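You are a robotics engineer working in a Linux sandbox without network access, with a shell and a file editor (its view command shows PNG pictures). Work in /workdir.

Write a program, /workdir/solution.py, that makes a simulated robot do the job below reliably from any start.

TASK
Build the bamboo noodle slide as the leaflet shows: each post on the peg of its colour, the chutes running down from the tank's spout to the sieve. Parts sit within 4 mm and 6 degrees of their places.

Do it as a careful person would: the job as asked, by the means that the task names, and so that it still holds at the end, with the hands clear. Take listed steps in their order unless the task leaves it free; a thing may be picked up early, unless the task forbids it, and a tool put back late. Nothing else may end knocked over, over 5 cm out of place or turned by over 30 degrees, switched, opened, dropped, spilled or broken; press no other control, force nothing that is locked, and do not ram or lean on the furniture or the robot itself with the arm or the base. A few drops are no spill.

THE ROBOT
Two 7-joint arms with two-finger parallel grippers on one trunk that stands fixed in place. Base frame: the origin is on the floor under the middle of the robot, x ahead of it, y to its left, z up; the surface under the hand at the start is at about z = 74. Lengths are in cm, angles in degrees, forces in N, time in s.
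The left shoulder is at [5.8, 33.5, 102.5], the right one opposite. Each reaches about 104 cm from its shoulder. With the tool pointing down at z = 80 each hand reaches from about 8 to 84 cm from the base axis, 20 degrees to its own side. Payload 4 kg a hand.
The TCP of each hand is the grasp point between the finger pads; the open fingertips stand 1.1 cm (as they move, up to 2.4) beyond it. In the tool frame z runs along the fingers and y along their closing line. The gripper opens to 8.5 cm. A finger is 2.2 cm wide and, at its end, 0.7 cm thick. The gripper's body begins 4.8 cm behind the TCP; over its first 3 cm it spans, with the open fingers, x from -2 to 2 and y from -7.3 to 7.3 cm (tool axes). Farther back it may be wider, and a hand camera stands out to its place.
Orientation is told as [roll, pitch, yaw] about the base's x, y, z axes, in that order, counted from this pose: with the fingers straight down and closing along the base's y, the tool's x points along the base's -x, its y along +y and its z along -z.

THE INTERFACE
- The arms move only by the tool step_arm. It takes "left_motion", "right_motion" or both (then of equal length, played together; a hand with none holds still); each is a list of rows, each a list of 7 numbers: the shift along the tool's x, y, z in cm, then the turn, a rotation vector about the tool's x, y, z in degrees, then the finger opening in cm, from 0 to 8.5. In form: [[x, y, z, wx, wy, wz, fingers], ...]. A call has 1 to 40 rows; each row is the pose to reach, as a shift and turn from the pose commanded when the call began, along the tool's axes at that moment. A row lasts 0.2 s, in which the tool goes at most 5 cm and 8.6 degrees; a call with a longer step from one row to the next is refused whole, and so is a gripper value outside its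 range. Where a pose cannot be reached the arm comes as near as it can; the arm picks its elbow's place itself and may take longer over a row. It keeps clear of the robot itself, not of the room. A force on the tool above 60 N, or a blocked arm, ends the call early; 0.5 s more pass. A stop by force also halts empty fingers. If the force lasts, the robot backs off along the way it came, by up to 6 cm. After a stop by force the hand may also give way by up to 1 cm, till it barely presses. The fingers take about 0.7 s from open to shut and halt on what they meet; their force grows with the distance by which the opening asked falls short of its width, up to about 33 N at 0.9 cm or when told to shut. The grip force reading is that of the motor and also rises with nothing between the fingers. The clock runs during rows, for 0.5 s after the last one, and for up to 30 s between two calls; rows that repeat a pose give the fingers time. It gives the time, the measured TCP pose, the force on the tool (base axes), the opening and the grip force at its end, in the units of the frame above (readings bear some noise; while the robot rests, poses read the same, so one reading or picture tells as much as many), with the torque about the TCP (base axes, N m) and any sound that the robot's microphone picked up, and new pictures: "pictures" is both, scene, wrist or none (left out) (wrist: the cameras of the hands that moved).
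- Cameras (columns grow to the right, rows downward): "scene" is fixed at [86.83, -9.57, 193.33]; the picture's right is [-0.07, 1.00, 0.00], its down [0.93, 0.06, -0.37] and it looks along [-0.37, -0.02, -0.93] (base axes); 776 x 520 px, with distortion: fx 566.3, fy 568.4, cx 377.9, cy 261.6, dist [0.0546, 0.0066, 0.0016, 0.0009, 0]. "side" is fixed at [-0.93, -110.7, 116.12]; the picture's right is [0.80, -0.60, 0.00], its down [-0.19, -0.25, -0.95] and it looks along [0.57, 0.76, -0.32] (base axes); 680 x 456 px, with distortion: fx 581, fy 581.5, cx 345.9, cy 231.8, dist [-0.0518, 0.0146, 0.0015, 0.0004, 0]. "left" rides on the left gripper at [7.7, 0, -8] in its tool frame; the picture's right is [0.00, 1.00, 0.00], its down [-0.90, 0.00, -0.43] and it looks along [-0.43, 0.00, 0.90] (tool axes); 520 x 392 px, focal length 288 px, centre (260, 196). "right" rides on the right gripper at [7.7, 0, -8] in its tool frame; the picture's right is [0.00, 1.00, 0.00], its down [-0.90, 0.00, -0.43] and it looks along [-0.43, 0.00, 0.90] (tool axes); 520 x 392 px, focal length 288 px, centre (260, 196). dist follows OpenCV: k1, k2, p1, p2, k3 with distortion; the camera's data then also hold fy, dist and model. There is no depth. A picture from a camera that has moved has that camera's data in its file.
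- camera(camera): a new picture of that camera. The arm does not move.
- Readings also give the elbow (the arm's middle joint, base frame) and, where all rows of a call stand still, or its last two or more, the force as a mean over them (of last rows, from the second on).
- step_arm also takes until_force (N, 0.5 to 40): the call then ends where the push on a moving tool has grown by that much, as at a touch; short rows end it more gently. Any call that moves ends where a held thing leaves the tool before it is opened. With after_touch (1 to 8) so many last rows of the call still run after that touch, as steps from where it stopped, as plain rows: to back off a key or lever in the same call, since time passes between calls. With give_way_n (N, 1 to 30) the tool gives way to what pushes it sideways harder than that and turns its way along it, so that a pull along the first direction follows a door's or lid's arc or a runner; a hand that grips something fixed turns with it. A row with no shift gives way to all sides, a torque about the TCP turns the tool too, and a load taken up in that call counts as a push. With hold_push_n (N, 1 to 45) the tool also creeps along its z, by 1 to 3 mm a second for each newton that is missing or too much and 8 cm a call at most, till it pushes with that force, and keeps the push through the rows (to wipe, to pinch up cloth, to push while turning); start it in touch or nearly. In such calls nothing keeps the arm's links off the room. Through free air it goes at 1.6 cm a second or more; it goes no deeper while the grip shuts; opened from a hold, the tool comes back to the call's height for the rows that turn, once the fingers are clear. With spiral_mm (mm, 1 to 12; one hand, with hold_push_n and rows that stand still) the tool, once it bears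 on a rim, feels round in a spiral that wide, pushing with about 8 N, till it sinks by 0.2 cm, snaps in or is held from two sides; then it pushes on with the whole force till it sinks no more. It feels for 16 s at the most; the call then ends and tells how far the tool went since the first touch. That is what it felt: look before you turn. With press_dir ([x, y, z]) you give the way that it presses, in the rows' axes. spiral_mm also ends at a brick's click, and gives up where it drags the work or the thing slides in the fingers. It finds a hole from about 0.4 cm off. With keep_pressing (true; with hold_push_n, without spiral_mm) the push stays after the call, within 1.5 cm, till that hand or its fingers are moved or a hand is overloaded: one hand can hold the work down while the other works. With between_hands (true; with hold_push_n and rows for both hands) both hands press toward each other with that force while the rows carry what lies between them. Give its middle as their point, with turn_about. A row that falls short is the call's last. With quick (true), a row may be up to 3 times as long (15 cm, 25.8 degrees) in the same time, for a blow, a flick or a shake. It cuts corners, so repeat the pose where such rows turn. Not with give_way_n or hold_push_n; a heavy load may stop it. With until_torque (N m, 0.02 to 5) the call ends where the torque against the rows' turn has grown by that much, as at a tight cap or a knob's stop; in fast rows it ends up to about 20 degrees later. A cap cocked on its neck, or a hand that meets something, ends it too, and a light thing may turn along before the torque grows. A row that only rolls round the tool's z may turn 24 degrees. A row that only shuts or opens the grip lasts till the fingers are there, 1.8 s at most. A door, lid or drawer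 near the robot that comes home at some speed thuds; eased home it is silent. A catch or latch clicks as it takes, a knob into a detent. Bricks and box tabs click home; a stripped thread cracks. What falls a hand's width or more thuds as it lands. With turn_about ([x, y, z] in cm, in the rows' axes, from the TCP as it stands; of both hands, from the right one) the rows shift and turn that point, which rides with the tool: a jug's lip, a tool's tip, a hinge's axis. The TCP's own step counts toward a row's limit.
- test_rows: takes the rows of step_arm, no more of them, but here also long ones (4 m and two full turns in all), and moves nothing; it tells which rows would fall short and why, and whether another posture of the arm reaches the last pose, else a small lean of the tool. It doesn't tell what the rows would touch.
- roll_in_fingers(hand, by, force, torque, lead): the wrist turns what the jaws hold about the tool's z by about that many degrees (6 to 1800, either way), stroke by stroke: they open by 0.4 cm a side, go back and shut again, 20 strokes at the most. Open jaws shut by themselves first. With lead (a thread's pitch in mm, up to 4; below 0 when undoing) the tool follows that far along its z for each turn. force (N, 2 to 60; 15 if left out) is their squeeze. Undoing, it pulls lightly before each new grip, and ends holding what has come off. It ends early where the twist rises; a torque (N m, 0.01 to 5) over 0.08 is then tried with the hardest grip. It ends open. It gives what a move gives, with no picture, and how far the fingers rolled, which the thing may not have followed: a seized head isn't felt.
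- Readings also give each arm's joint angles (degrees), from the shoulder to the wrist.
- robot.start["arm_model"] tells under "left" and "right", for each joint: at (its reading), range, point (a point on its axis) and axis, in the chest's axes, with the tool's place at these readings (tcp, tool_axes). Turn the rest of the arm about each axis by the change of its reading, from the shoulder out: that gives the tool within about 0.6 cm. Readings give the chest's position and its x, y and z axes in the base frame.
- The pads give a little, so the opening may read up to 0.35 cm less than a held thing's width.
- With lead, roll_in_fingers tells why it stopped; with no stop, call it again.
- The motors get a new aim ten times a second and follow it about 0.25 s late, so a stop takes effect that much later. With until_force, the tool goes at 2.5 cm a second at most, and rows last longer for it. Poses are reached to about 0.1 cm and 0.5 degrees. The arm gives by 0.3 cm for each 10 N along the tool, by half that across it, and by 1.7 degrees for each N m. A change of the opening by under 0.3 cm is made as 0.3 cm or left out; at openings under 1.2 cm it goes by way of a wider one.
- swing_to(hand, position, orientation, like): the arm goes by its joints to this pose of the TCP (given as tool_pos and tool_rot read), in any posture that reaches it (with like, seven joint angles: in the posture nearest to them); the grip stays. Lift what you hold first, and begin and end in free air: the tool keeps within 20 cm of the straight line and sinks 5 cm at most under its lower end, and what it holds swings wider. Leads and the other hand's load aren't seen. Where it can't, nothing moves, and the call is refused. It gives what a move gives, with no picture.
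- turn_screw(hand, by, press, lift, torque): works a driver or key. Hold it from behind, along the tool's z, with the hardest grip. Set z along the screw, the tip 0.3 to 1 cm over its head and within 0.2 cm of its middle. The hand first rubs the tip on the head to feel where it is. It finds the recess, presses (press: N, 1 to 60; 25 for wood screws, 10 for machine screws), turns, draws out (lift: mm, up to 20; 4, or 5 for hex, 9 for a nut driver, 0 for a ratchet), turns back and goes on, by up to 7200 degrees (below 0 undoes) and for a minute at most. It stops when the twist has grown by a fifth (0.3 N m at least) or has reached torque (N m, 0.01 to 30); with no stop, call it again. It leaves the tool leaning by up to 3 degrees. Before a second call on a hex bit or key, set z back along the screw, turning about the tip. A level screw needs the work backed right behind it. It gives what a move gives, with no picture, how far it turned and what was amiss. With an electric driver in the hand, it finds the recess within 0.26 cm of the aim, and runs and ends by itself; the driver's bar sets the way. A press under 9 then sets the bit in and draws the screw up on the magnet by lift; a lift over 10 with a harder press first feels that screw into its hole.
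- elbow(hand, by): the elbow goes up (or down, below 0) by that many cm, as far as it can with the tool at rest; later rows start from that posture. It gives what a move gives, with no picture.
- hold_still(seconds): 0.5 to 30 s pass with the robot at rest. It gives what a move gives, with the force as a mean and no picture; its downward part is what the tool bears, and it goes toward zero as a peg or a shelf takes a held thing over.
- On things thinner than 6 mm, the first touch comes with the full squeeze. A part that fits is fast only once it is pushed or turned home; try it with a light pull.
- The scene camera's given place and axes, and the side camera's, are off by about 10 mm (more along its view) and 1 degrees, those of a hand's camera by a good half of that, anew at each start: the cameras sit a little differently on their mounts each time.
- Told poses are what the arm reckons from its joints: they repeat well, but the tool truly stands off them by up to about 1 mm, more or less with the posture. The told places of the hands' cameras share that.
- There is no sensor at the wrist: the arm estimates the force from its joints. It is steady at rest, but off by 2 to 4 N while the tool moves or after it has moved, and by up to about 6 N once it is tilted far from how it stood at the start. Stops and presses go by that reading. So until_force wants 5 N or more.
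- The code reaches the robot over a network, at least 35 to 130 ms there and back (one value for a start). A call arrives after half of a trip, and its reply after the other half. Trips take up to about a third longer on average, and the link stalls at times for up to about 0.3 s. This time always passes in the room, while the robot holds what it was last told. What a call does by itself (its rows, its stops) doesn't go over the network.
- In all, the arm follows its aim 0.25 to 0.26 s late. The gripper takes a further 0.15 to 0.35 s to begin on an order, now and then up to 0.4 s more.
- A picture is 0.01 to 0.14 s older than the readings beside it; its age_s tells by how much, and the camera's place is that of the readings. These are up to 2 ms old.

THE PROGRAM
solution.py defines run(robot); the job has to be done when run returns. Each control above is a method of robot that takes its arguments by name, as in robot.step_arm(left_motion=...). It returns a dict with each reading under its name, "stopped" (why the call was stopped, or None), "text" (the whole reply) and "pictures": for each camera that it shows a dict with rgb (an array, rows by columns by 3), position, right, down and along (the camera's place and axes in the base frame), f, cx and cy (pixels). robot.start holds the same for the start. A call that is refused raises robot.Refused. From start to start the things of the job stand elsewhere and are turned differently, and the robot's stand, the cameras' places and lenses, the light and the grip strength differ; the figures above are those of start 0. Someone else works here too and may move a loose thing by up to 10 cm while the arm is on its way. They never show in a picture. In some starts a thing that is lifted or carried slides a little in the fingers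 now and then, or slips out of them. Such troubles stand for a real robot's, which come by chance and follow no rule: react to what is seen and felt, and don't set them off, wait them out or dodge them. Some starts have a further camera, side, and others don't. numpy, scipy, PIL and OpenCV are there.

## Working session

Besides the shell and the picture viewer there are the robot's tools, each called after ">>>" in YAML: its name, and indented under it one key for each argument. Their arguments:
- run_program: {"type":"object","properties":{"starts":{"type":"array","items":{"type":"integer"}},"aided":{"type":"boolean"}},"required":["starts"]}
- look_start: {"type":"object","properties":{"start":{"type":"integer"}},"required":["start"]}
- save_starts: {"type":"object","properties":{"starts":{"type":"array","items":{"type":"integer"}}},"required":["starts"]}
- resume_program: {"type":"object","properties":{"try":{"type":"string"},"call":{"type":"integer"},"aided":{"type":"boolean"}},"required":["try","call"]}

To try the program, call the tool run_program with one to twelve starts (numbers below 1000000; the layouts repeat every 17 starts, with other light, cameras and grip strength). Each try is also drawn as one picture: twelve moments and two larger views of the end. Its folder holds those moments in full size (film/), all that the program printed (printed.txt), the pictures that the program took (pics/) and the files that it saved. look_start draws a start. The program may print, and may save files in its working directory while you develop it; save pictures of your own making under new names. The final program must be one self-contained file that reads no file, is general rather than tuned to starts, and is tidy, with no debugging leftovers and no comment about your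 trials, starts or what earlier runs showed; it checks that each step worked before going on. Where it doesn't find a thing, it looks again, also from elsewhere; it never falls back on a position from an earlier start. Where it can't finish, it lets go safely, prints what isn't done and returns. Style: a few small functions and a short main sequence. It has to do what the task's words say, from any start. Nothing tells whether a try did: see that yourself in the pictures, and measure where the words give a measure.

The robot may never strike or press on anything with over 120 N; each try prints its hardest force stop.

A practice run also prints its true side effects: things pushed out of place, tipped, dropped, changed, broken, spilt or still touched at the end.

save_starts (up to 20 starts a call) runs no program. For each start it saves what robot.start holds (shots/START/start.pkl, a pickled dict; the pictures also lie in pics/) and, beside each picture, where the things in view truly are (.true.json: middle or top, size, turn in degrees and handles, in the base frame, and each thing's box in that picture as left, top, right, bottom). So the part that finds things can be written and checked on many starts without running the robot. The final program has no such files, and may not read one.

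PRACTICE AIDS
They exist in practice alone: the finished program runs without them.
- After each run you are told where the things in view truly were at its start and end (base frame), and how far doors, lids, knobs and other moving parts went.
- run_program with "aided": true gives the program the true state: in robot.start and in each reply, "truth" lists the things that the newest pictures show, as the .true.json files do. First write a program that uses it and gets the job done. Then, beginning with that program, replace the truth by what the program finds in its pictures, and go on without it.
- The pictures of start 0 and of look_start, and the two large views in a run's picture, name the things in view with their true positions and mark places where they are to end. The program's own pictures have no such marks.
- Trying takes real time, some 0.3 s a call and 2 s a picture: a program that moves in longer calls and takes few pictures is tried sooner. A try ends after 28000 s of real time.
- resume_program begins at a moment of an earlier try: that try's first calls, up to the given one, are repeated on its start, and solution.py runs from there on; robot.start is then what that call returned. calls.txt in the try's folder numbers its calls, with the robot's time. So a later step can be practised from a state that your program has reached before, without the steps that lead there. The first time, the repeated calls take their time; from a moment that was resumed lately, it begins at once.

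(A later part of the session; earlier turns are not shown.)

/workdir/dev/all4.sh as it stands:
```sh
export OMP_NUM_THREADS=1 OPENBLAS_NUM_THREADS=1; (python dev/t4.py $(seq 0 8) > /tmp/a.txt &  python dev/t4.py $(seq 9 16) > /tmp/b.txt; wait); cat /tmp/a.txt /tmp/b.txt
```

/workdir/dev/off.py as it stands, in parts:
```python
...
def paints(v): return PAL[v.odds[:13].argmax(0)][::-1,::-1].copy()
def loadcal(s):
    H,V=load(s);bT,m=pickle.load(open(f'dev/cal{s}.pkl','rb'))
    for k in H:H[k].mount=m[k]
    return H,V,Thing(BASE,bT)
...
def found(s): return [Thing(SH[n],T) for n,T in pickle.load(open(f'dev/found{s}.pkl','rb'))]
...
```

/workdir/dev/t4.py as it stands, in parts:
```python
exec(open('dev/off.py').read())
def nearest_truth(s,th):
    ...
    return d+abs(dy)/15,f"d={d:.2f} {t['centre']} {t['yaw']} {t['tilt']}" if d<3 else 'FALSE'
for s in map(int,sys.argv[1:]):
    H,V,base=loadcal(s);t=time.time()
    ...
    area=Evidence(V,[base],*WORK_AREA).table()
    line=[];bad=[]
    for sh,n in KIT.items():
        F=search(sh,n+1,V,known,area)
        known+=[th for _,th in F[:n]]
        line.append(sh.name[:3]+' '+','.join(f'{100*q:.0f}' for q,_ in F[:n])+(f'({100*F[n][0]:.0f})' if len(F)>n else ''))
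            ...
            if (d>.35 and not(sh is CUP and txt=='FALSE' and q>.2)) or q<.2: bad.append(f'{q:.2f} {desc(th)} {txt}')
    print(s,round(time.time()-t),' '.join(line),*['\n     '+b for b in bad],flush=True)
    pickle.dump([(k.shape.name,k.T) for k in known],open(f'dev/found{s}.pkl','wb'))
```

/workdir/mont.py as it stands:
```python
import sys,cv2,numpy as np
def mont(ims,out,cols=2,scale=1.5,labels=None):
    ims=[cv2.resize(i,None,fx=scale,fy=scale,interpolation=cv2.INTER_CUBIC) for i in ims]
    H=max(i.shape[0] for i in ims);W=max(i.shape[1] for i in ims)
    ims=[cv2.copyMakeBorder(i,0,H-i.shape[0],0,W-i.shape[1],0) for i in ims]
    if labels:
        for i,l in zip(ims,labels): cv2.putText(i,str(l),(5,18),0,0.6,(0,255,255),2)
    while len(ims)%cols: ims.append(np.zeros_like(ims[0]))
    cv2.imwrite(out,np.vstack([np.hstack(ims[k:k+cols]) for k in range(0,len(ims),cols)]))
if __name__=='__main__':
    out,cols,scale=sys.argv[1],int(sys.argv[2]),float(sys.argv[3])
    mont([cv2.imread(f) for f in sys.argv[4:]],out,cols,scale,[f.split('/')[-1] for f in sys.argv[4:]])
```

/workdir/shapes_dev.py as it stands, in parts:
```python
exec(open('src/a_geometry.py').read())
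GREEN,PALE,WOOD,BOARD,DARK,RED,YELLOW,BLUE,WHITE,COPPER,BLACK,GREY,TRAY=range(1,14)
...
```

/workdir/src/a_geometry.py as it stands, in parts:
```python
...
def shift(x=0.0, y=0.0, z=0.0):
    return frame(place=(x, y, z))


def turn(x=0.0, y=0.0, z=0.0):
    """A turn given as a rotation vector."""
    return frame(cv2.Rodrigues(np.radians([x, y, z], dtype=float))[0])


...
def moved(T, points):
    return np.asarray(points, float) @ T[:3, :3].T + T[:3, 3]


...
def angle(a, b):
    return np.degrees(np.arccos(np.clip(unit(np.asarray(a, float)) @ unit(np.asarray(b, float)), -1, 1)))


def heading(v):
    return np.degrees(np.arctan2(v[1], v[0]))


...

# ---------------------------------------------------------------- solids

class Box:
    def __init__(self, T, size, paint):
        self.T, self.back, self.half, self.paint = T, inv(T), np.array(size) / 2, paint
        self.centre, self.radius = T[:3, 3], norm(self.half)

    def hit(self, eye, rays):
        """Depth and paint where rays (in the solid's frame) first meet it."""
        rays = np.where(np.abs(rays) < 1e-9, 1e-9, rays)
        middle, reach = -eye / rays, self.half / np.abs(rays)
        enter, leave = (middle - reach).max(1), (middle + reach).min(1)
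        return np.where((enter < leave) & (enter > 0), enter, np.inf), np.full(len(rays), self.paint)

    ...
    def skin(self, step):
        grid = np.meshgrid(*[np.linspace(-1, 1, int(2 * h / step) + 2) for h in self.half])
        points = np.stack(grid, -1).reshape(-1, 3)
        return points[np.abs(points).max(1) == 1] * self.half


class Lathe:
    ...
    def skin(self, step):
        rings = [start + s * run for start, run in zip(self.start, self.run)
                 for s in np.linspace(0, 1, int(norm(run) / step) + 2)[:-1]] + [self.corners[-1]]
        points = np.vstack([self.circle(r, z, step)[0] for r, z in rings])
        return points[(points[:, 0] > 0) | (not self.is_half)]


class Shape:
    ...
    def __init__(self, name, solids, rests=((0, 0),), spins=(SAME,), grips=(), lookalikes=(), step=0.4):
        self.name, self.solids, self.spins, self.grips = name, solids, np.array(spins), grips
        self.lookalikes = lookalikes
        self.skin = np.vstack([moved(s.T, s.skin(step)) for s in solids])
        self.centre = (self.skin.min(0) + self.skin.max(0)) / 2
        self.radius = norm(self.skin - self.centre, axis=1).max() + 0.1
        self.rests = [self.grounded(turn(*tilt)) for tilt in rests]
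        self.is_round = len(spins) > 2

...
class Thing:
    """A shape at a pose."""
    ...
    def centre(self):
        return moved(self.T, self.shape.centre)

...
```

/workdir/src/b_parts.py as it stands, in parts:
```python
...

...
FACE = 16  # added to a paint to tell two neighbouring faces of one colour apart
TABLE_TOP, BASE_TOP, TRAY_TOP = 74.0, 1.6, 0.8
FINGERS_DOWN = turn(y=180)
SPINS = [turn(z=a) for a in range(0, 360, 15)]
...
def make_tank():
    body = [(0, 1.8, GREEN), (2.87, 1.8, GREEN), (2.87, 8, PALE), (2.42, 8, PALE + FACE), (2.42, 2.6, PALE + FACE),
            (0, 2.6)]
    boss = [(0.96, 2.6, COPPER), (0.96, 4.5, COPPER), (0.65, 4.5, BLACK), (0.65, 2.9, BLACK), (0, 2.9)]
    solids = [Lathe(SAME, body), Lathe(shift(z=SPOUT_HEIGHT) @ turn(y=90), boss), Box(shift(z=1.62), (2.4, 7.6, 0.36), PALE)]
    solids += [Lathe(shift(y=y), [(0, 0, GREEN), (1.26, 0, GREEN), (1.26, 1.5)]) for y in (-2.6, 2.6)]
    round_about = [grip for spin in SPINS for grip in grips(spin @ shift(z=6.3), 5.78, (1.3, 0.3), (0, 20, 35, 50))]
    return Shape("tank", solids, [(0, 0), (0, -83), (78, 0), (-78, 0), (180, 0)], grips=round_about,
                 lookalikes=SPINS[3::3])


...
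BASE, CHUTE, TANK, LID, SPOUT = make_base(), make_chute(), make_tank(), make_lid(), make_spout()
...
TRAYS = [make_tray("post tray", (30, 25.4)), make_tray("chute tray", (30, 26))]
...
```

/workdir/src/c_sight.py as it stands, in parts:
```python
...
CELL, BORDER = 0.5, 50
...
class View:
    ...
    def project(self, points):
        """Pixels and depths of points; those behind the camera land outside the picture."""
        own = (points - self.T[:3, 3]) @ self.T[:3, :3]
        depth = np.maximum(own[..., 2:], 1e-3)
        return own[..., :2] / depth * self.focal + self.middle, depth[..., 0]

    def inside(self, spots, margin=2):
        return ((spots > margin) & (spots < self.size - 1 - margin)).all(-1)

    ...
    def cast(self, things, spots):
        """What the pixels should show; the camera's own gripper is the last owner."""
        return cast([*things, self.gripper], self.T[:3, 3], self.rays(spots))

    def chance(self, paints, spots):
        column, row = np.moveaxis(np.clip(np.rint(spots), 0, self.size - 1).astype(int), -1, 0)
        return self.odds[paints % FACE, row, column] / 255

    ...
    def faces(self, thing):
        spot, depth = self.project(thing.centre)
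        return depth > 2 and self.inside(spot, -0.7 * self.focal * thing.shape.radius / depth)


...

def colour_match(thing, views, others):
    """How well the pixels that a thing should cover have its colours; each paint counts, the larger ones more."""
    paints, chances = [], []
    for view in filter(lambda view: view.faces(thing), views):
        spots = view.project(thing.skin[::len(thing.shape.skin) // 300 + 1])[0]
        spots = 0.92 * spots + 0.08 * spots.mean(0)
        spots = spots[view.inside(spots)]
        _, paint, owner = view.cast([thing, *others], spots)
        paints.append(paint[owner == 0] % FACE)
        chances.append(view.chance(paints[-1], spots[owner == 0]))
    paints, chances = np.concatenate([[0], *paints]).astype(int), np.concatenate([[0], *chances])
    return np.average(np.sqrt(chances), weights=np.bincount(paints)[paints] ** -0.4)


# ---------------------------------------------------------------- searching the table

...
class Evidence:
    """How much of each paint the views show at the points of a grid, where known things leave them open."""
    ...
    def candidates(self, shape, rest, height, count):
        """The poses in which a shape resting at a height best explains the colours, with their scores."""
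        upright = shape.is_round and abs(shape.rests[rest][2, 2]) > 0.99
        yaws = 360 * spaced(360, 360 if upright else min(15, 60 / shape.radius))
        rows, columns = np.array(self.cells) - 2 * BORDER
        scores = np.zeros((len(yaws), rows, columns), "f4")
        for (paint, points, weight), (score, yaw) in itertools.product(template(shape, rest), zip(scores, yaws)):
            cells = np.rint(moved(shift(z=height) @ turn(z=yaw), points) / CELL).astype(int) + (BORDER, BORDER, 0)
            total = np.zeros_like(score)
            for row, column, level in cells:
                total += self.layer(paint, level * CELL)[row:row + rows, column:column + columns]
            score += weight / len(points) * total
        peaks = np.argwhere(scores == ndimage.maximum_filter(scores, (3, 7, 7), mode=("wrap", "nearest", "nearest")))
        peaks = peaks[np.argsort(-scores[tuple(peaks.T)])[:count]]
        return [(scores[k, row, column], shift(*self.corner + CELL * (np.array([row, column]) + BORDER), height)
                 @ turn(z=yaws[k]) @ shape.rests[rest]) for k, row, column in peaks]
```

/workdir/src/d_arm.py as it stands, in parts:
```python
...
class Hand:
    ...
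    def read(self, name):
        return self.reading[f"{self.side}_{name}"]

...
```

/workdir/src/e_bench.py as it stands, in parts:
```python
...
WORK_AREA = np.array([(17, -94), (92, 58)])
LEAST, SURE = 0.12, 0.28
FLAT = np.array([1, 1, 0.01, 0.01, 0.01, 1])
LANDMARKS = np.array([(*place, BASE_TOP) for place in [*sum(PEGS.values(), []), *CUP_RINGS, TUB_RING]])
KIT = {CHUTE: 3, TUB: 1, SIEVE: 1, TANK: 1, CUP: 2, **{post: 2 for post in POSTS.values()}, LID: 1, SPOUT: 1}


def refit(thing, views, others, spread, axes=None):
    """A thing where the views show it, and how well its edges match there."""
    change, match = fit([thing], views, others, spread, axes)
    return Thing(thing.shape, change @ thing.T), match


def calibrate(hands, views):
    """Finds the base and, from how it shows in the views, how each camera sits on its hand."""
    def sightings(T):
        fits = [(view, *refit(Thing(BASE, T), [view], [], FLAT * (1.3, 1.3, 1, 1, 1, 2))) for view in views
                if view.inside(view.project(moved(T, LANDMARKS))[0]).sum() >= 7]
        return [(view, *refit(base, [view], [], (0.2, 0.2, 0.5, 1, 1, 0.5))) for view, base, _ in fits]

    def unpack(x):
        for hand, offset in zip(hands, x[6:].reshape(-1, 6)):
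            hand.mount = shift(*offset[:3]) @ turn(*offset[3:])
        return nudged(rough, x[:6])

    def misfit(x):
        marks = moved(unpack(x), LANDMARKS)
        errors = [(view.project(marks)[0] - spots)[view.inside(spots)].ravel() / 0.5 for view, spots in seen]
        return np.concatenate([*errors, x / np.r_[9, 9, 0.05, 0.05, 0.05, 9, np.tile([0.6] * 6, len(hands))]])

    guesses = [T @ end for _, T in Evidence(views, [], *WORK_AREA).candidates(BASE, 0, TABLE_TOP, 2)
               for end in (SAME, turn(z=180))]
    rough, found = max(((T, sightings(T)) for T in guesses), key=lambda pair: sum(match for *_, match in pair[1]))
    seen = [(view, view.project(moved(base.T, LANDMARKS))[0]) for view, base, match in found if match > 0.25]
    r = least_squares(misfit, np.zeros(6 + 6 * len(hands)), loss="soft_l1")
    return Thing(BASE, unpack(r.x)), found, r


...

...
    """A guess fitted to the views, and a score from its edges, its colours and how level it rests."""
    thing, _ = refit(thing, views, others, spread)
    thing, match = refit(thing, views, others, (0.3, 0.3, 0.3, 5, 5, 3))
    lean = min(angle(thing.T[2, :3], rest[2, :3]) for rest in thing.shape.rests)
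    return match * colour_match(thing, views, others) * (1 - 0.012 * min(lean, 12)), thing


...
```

View /workdir/v/a.png

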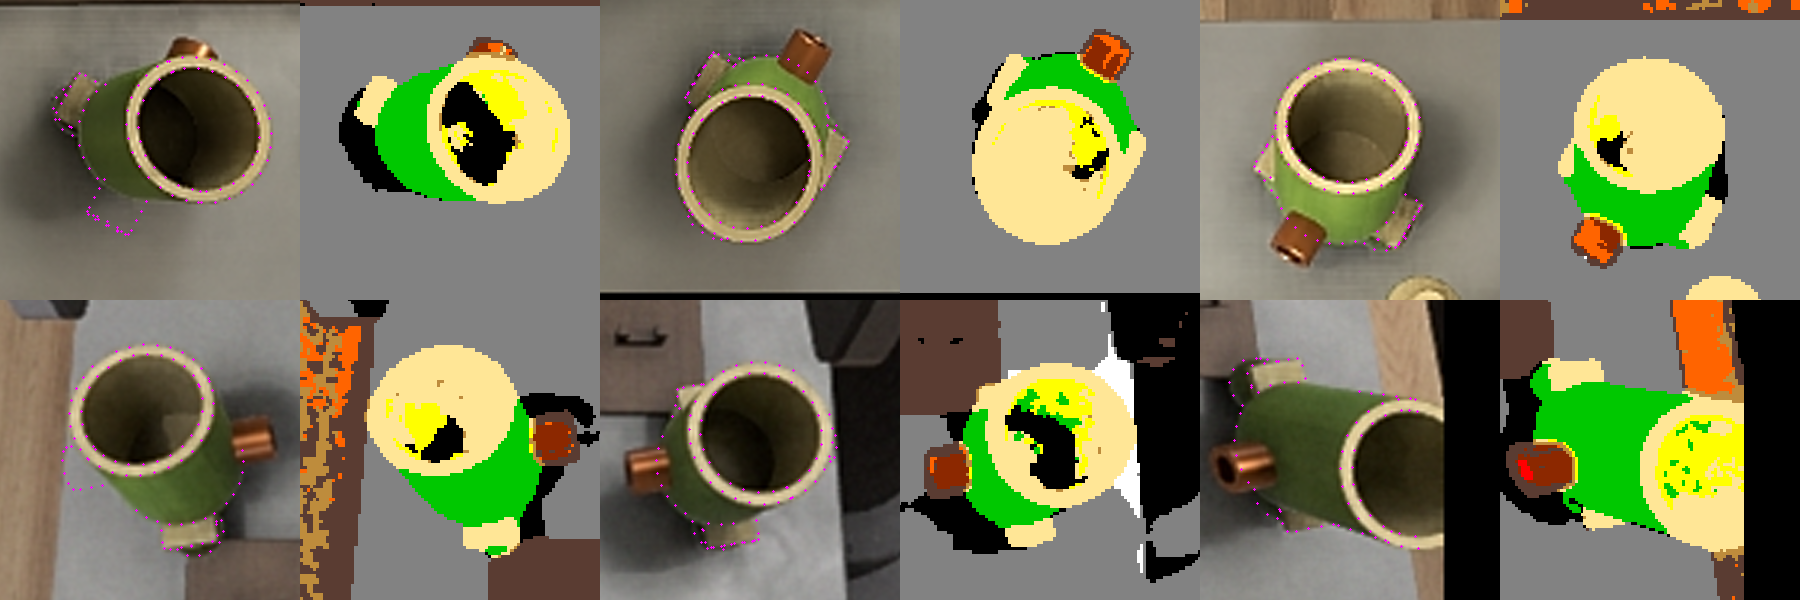

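```bash
cd /workdir && python - <<'E'
p='src/c_sight.py';s=open(p).read()
a=s.index("def colour_match");b=s.index("# ---------------------------------------------------------------- searching")
s=s[:a]+'''def colour_match(thing, views, others):
    """How well the pixels that a thing should cover have its colours; all its paints count alike."""
    sums, counts = np.full(FACE, 1.5), np.full(FACE, 4.0)
    for view in filter(lambda view: view.faces(thing), views):
        spots = view.project(thing.skin[::len(thing.shape.skin) // 400 + 1])[0]
        spots = 0.92 * spots + 0.08 * spots.mean(0)
        spots = spots[view.inside(spots)]
        _, paint, owner = view.cast([thing, *others], spots)
        paint, spots = paint[owner == 0] % FACE, spots[owner == 0]
        sums += np.bincount(paint, np.sqrt(view.chance(paint, spots)), FACE)
        counts += np.bincount(paint, minlength=FACE)
    return (sums / counts)[thing.shape.paints].mean()


'''+s[b:]
open(p,'w').write(s)
p='src/a_geometry.py';s=open(p).read()
s=s.replace("self.T, self.back, self.half, self.paint = T, inv(T), np.array(size) / 2, paint","self.T, self.back, self.half, self.paints = T, inv(T), np.array(size) / 2, [paint]")
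s=s.replace("np.full(len(rays), self.paint)","np.full(len(rays), self.paints[0])")
s=s.replace("        self.lookalikes = lookalikes\n","        self.lookalikes, self.paints = lookalikes, list({p % FACE for s in solids for p in s.paints} - {BLACK})\n")
s=s.replace("# ---------------------------------------------------------------- solids\n\n","""# ---------------------------------------------------------------- solids

GREEN, PALE, WOOD, BOARD, COPPER, BROWN, RED, YELLOW, BLUE, WHITE, GREY, BLACK, CHINA, EDGE = range(1, 15)
FACE = 16  # added to a paint to tell two neighbouring faces of one colour apart


""")
open(p,'w').write(s)
p='src/b_parts.py';s=open(p).read()
s=s.replace("""GREEN, PALE, WOOD, BOARD, COPPER, BROWN, RED, YELLOW, BLUE, WHITE, GREY, BLACK, CHINA, EDGE = range(1, 15)
FACE = 16  # added to a paint to tell two neighbouring faces of one colour apart
""","")
s=s.replace("lookalikes=SPINS[3::3]","lookalikes=[turn(z=a) for a in (30, -30, 60, -60, 90, 180)]")
open(p,'w').write(s)
E
cat > /tmp/new_e.py <<'E'
def judged(thing, views, others, spread=(0.7, 0.7, 0.5, 8, 8, 6)):
    """A guess fitted to the views and scored by its edges, its colours and how level it rests."""
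    thing, _ = refit(thing, views, others, spread)
    thing, match = refit(thing, views, others, (0.3, 0.3, 0.3, 5, 5, 3))
    lean = min(angle(thing.T[2, :3], rest[2, :3]) for rest in thing.shape.rests)
    score = match * colour_match(thing, views, others) * (1 - 0.012 * min(lean, 12))
    return Guess(0 if overlaps(thing, others) else score, thing)


def overlaps(thing, others):
    near = [other.skin for other in others if norm(other.centre - thing.centre) < other.shape.radius + 2]
    return bool(near) and np.mean(cKDTree(np.vstack(near)).query(thing.skin)[0] < 0.25) > 0.3


def best_of(guesses):
    return max(guesses, key=lambda guess: guess.score)


def right_way_round(guess, views, others):
    for other in guess.thing.shape.lookalikes if guess.score > LEAST else ():
        guess = best_of([guess, judged(Thing(guess.thing.shape, guess.thing.T @ other), views, others)])
    return guess


def search(shape, views, known, area):
    """The likeliest place of a shape besides the known things; odd rests are tried if the usual one fails."""
    evidence, best = Evidence(views, known, *area), Guess(-1, None)
    for rest in range(len(shape.rests)):
        for T in evidence.candidates(shape, rest, TABLE_TOP + TRAY_TOP / 2, 4):
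            best = best_of([best, judged(Thing(shape, T), views, known)])
        if best.score > SURE:
            break
    return right_way_round(best, views, known)


def find_trays(views, known, area):
    """The trays on the two sides of the base, each turned so that its x points away from the robot."""
    middle, trays = known[0].centre[1], []
    for shape, half in zip(TRAYS, ([(area[0, 0], middle), area[1]], [area[0], (area[1, 0], middle)])):
        guesses = [T @ turn(z=90 * round(-heading(T[:3, 0]) / 90))
                   for T in Evidence(views, known, *np.array(half)).candidates(shape, 0, TABLE_TOP, 5)]
        tray, match = max((refit(Thing(shape, T), views, known, FLAT * (1.5, 1.5, 1, 1, 1, 4)) for T in guesses),
                          key=lambda pair: pair[1])
        trays += [tray] if match > 0.25 else []
    return trays
E
python - <<'E'
p='/workdir/src/e_bench.py';s=open(p).read()
s=s[:s.index("def judged(")]+open('/tmp/new_e.py').read()
s=s.replace("LID: 1, SPOUT: 1}\n","LID: 1, SPOUT: 1}\nGuess = namedtuple(\"Guess\", \"score thing\")\n")
s=s.replace("for _, T in Evidence(views, [], *WORK_AREA)","for T in Evidence(views, [], *WORK_AREA)")
s=s.replace("LEAST, SURE = 0.12, 0.28","LEAST, SURE = 0.2, 0.33")
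open(p,'w').write(s)
p='/workdir/src/c_sight.py';s=open(p).read()
s=s.replace('''        return [(scores[k, row, column], shift(*self.corner + CELL * (np.array([row, column]) + BORDER), height)
                 @ turn(z=yaws[k]) @ shape.rests[rest]) for k, row, column in peaks]''','''        return [shift(*self.corner + CELL * (peak[1:] + BORDER), height) @ turn(z=yaws[peak[0]]) @ shape.rests[rest]
                for peak in peaks]''').replace("best explains the colours, with their scores.","best explains the colours.")
open(p,'w').write(s)
p='/workdir/dev/t4.py';s=open(p).read()
s=s.replace('''F=search(sh,n+1,V,known,area)
        known+=[th for _,th in F[:n]]''','''F=[]
        for i in range(n+EXTRA):
            F.append(search(sh,V,known,area))
            if i<n: known.append(F[-1].thing)''').replace("for s in map","EXTRA=int(os.environ.get('EXTRA',0))\nfor s in map")
s=s.replace("    print(s,round","    known+=find_trays(V,known,area);line.append(' '.join(f'{k.centre[:2].round(1)}{heading(k.T[:3,0]):.0f}' for k in known[19:]))\n    print(s,round").replace("d>.35","d>.42")
open(p,'w').write(s)
E
EXTRA=1 sh dev/all4.sh
```

```text
0 52 chu 67,47,42(4) tub 57(25) sie 76(7) tan 43(3) cup 70,56(11) whi 41,37(15) blu 45,35(6) yel 42,36(7) red 36,34(4) lid 67(14) spo 77(0) [54.3  5.5]-87 [46.  12.6]0 [ 46.1 -50.8]-0
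1 52 chu 60,50,46(5) tub 56(24) sie 69(9) tan 53(3) cup 62,59(17) whi 39,38(12) blu 37,36(10) yel 45,36(9) red 36,35(6) lid 61(5) spo 54(6) [26.6 16.6]-65 [46.   7.5]0 [ 48.6 -55.3]-0
2 50 chu 45,42,46(11) tub 50(15) sie 61(8) tan 43(3) cup 70,66(18) whi 40,37(14) blu 44,31(11) yel 46,46(8) red 37,36(5) lid 66(14) spo 65(2) [50.  12.4]107 [40.9 22.6]0 [ 43.5 -41.9]-6
3 53 chu 53,43,41(5) tub 46(20) sie 50(10) tan 52(3) cup 65,60(16) whi 40,37(12) blu 38,36(7) yel 44,37(5) red 33,32(6) lid 60(8) spo 66(0) [44.2 14.5]-65 [46.   7.7]0 [ 47.4 -55.2]-1
4 47 chu 53,49,47(7) tub 56(22) sie 63(8) tan 47(3) cup 78,70(13) whi 41,40(9) blu 49,36(9) yel 51,51(9) red 38,35(12) lid 53(7) spo 71(0) [64. 34.]130 [46.  22.6]0 [ 48.6 -42.4]-2 
     0.49 chute        [ 54.  -41.5  77.2] yaw -93 tilt 8 d=0.16 [54.1, -41.4, 77.2] 87.0 0
5 49 chu 52,45,45(5) tub 54(24) sie 70(5) tan 47(3) cup 74,65(14) whi 44,39(16) blu 44,41(8) yel 44,40(6) red 39,39(8) lid 54(13) spo 74(0) [54.4 17.7]-93 [45.9  7.6]-0 [ 46.3 -57.1]1
6 49 chu 49,48,40(4) tub 58(21) sie 58(4) tan 47(3) cup 65,53(15) whi 36,35(13) blu 36,31(10) yel 46,41(5) red 34,35(5) lid 65(4) spo 61(1) [63.6 23.5]-173 [46.1  7.4]-0 [ 48.3 -56.4]2
7 51 chu 57,42,42(4) tub 51(21) sie 72(8) tan 46(3) cup 71,70(19) whi 37,34(13) blu 42,27(8) yel 41,36(6) red 33,26(5) lid 61(11) spo 64(0) [37.  31.5]-33 [41.  22.6]0 [ 42.4 -42. ]0
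8 51 chu 56,45,44(5) tub 29(14) sie 39(6) tan 48(3) cup 68,64(20) whi 43,39(13) blu 37,31(9) yel 47,43(8) red 36,35(11) lid 50(12) spo 74(2) [56.5  0.7]-22 [46.   7.6]-0 [ 47.7 -57.2]-6
9 52 chu 53,42,39(4) tub 60(24) sie 74(5) tan 52(3) cup 80,65(16) whi 41,38(8) blu 33,28(9) yel 43,38(6) red 35,33(5) lid 70(5) spo 61(0) [ 30.2 -17.7]92 [45.9  7.2]0 [ 47.5 -57.2]9
10 50 chu 54,52,52(4) tub 50(13) sie 67(10) tan 53(3) cup 59,57(17) whi 43,43(15) blu 37,34(9) yel 48,46(7) red 35,33(8) lid 53(12) spo 55(8) [32.2 15.3]58 [41.   7.6]0 [ 40.9 -55.4]-1
11 49 chu 48,43,37(4) tub 47(8) sie 37(8) tan 42(3) cup 75,65(22) whi 41,36(7) blu 40,30(9) yel 50,37(3) red 38,35(11) lid 48(7) spo 62(36) [64.9 17.1]174 [46.1  7.7]0 [ 48.  -54.8]2
12 51 chu 49,47,41(9) tub 58(28) sie 70(4) tan 46(3) cup 70,65(18) whi 38,32(10) blu 31,27(11) yel 40,32(4) red 31,28(6) lid 57(6) spo 48(0) [33.5 22.9]-54 [46.   7.6]0 [ 46.6 -57. ]18
13 45 chu 71,60,38(6) tub 46(18) sie 61(4) tan 46(3) cup 66,58(20) whi 41,33(15) blu 45,34(6) yel 45,35(8) red 32,22(12) lid 49(7) spo 57(0) [56.8 33.7]-160 [51.  17.7]-0 [ 54.5 -46. ]3
14 46 chu 48,53,46(6) tub 59(19) sie 62(7) tan 42(3) cup 64,59(15) whi 35,40(8) blu 38,30(14) yel 42,37(6) red 37,29(6) lid 62(6) spo 52(2) [32.1 11.5]-67 [51.   2.6]-0 [ 53.5 -61.4]-3
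15 46 chu 65,55,48(6) tub 56(25) sie 64(4) tan 51(4) cup 77,61(20) whi 45,47(9) blu 42,37(11) yel 48,43(12) red 36,34(5) lid 67(8) spo 65(2) [69.7 10.4]111 [51.1  2.5]0 [ 51.1 -60.9]-0
16 48 chu 49,41,38(5) tub 54(23) sie 61(3) tan 42(3) cup 69,63(20) whi 43,33(9) blu 30,29(8) yel 42,40(6) red 32,32(6) lid 65(13) spo 60(0) [33.5 10. ]4 [46.   7.5]0 [ 48.6 -56.5]4
```

```bash
cd /workdir && python - <<'E'
p='/workdir/src/e_bench.py';s=open(p).read()
a=s.index("def judged(");b=s.index("def overlaps")
s=s[:a]+'''def ground(points, things):
    """The height of the table, tray or base under each point."""
    heights = np.full(len(points), TABLE_TOP)
    for thing in things:
        if thing.shape in (BASE, *TRAYS):
            half = thing.shape.solids[0].half
            on = (np.abs(moved(inv(thing.T), points)[:, :2]) < half[:2] - 0.3).all(1)
            heights[on] = TABLE_TOP + 2 * half[2]
    return heights


def judged(thing, views, others, spread=(0.7, 0.7, 0.5, 8, 8, 6)):
    """A guess fitted to the views and scored by its edges, its colours and how it rests on the ground."""
    thing, _ = refit(thing, views, others, spread)
    thing, match = refit(thing, views, others, (0.3, 0.3, 0.3, 5, 5, 3))
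    sunk = np.max(ground(thing.skin, others) - thing.skin[:, 2])
    score = match * colour_match(thing, views, others) * np.interp(sunk, (0.2, 1.5), (1, 0.5))
    return Guess(0 if overlaps(thing, others) else score, thing)


'''+s[b:]
open(p,'w').write(s)
p='/workdir/src/c_sight.py';s=open(p).read()
s=s.replace("    return (sums / counts)[thing.shape.paints].mean()","    return np.average((sums / counts)[thing.shape.paints], weights=counts[thing.shape.paints] ** 0.25)").replace("all its paints count alike","small patches count almost as large ones")
open(p,'w').write(s)
p='/workdir/dev/t4.py';s=open(p).read()
s=s.replace("    known+=find_trays(V,known,area);line.append(' '.join(f'{k.centre[:2].round(1)}{heading(k.T[:3,0]):.0f}' for k in known[19:]))\n","")
s=s.replace("    line=[];bad=[]","    line=[];bad=[]\n    known+=find_trays(V,known,area);line.append(' '.join(f'{k.centre[:2].round(1)}{heading(k.T[:3,0]):.0f}' for k in known[2:]))")
open(p,'w').write(s)
E
sh dev/all4.sh; cat > dev/t7.py <<'E'
exec(open('dev/off.py').read())
def rect(v,T,W=17,k=22):
    lens=np.array([[v.focal,0,v.middle[0]],[0,v.focal,v.middle[1]],[0,0,1]])
    P=np.c_[-T[:3,1]/k,-T[:3,0]/k,moved(T,(W,W,.8))-v.T[:3,3]]
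    im=v.raw[:,:,::-1].astype('f4');im[:135,:165]=np.nan;im[:135,355:]=np.nan
    return cv2.warpPerspective(im,lens@v.T[:3,:3].T@P,(2*W*k,2*W*k),flags=cv2.WARP_INVERSE_MAP|cv2.INTER_LINEAR,borderValue=(np.nan,)*3)
import warnings;warnings.simplefilter('ignore')
ims=[]
for j in(0,1):
    A=[]
    for s in(0,2,4,7,9,15):
        H,V,base=loadcal(s);K=found(s);A+=[rect(v,K[2+j].T) for v in V if v.faces(K[2+j])]
    im=np.clip(np.nan_to_num(np.nanmedian(A,0))*1.5,0,255).astype('u1')
    for y in range(-16,17,2):
        q=int((17-y)*22);cv2.putText(im,str(y),(q,745),0,.4,(0,255,255),1);cv2.line(im,(q,720),(q,748),(0,255,255));cv2.putText(im,str(y),(0,q),0,.4,(0,255,255),1);cv2.line(im,(0,q),(35,q),(0,255,255))
    ims.append(im)
mont(ims,'v/a.png',2,1)
E
python dev/t7.py
```

```text
0 29 [46.  12.6]0 [ 46.1 -50.8]-0 chu 70,49,47 tub 55 sie 69 tan 49 cup 66,64 whi 39,33 blu 38,30 yel 37,35 red 33,32 lid 71 spo 58
1 30 [46.   7.5]0 [ 48.6 -55.3]-0 chu 57,51,44 tub 53 sie 63 tan 56 cup 61,55 whi 36,34 blu 31,31 yel 37,36 red 32,31 lid 53 spo 55
2 28 [40.9 22.6]0 [ 43.5 -41.9]-6 chu 46,46,52 tub 49 sie 60 tan 47 cup 68,65 whi 39,35 blu 38,25 yel 46,37 red 37,33 lid 70 spo 50
3 31 [46.   7.7]0 [ 47.4 -55.2]-1 chu 50,43,41 tub 45 sie 53 tan 53 cup 62,56 whi 35,32 blu 32,28 yel 39,36 red 31,29 lid 54 spo 49
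4 26 [46.  22.6]0 [ 48.6 -42.4]-2 chu 54,52,46 tub 55 sie 71 tan 50 cup 75,65 whi 39,35 blu 44,31 yel 49,45 red 35,32 lid 61 spo 71
5 26 [46.   7.6]-0 [ 46.3 -57.1]1 chu 59,49,46 tub 53 sie 65 tan 50 cup 72,62 whi 40,36 blu 38,35 yel 41,39 red 35,34 lid 62 spo 60
6 31 [46.1  7.4]-0 [ 48.3 -56.4]2 chu 50,49,41 tub 57 sie 65 tan 50 cup 61,51 whi 33,32 blu 31,26 yel 42,38 red 34,29 lid 68 spo 63
7 28 [41.  22.6]0 [ 42.4 -42. ]0 chu 52,42,42 tub 50 sie 66 tan 48 cup 66,66 whi 35,33 blu 35,22 yel 38,34 red 30,28 lid 56 spo 53
8 29 [46.   7.6]-0 [ 47.7 -57.2]-6 chu 62,50,49 tub 26 sie 38 tan 41 cup 64,63 whi 40,34 blu 32,26 yel 40,38 red 36,32 lid 56 spo 59
9 28 [45.9  7.2]0 [ 47.5 -57.2]9 chu 51,45,41 tub 58 sie 69 tan 47 cup 77,64 whi 41,36 blu 30,24 yel 39,36 red 31,29 lid 66 spo 61
10 29 [41.   7.6]0 [ 40.9 -55.4]-1 chu 59,53,44 tub 50 sie 67 tan 55 cup 67,54 whi 40,38 blu 33,28 yel 38,37 red 32,30 lid 61 spo 46
11 28 [46.1  7.7]0 [ 48.  -54.8]2 chu 44,43,38 tub 48 sie 39 tan 45 cup 73,62 whi 40,33 blu 37,26 yel 42,38 red 36,33 lid 54 spo 64
12 27 [46.   7.6]0 [ 46.6 -57. ]18 chu 50,50,46 tub 58 sie 64 tan 49 cup 66,61 whi 37,30 blu 29,22 yel 34,33 red 28,27 lid 54 spo 48
13 26 [51.  17.7]0 [ 54.5 -46. ]3 chu 62,55,40 tub 44 sie 57 tan 47 cup 64,57 whi 39,26 blu 40,24 yel 35,28 red 29,24 lid 56 spo 57
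14 26 [51.   2.6]-0 [ 53.5 -61.4]-3 chu 49,58,45 tub 58 sie 69 tan 45 cup 61,59 whi 34,31 blu 35,25 yel 38,37 red 33,30 lid 65 spo 53
15 26 [51.1  2.5]0 [ 51.  -60.9]-0 chu 62,66,45 tub 53 sie 55 tan 45 cup 73,61 whi 40,38 blu 41,29 yel 39,39 red 35,31 lid 71 spo 67
16 28 [46.   7.5]0 [ 48.6 -56.5]4 chu 47,43,39 tub 51 sie 66 tan 47 cup 66,59 whi 42,32 blu 27,25 yel 36,34 red 33,28 lid 70 spo 52
```

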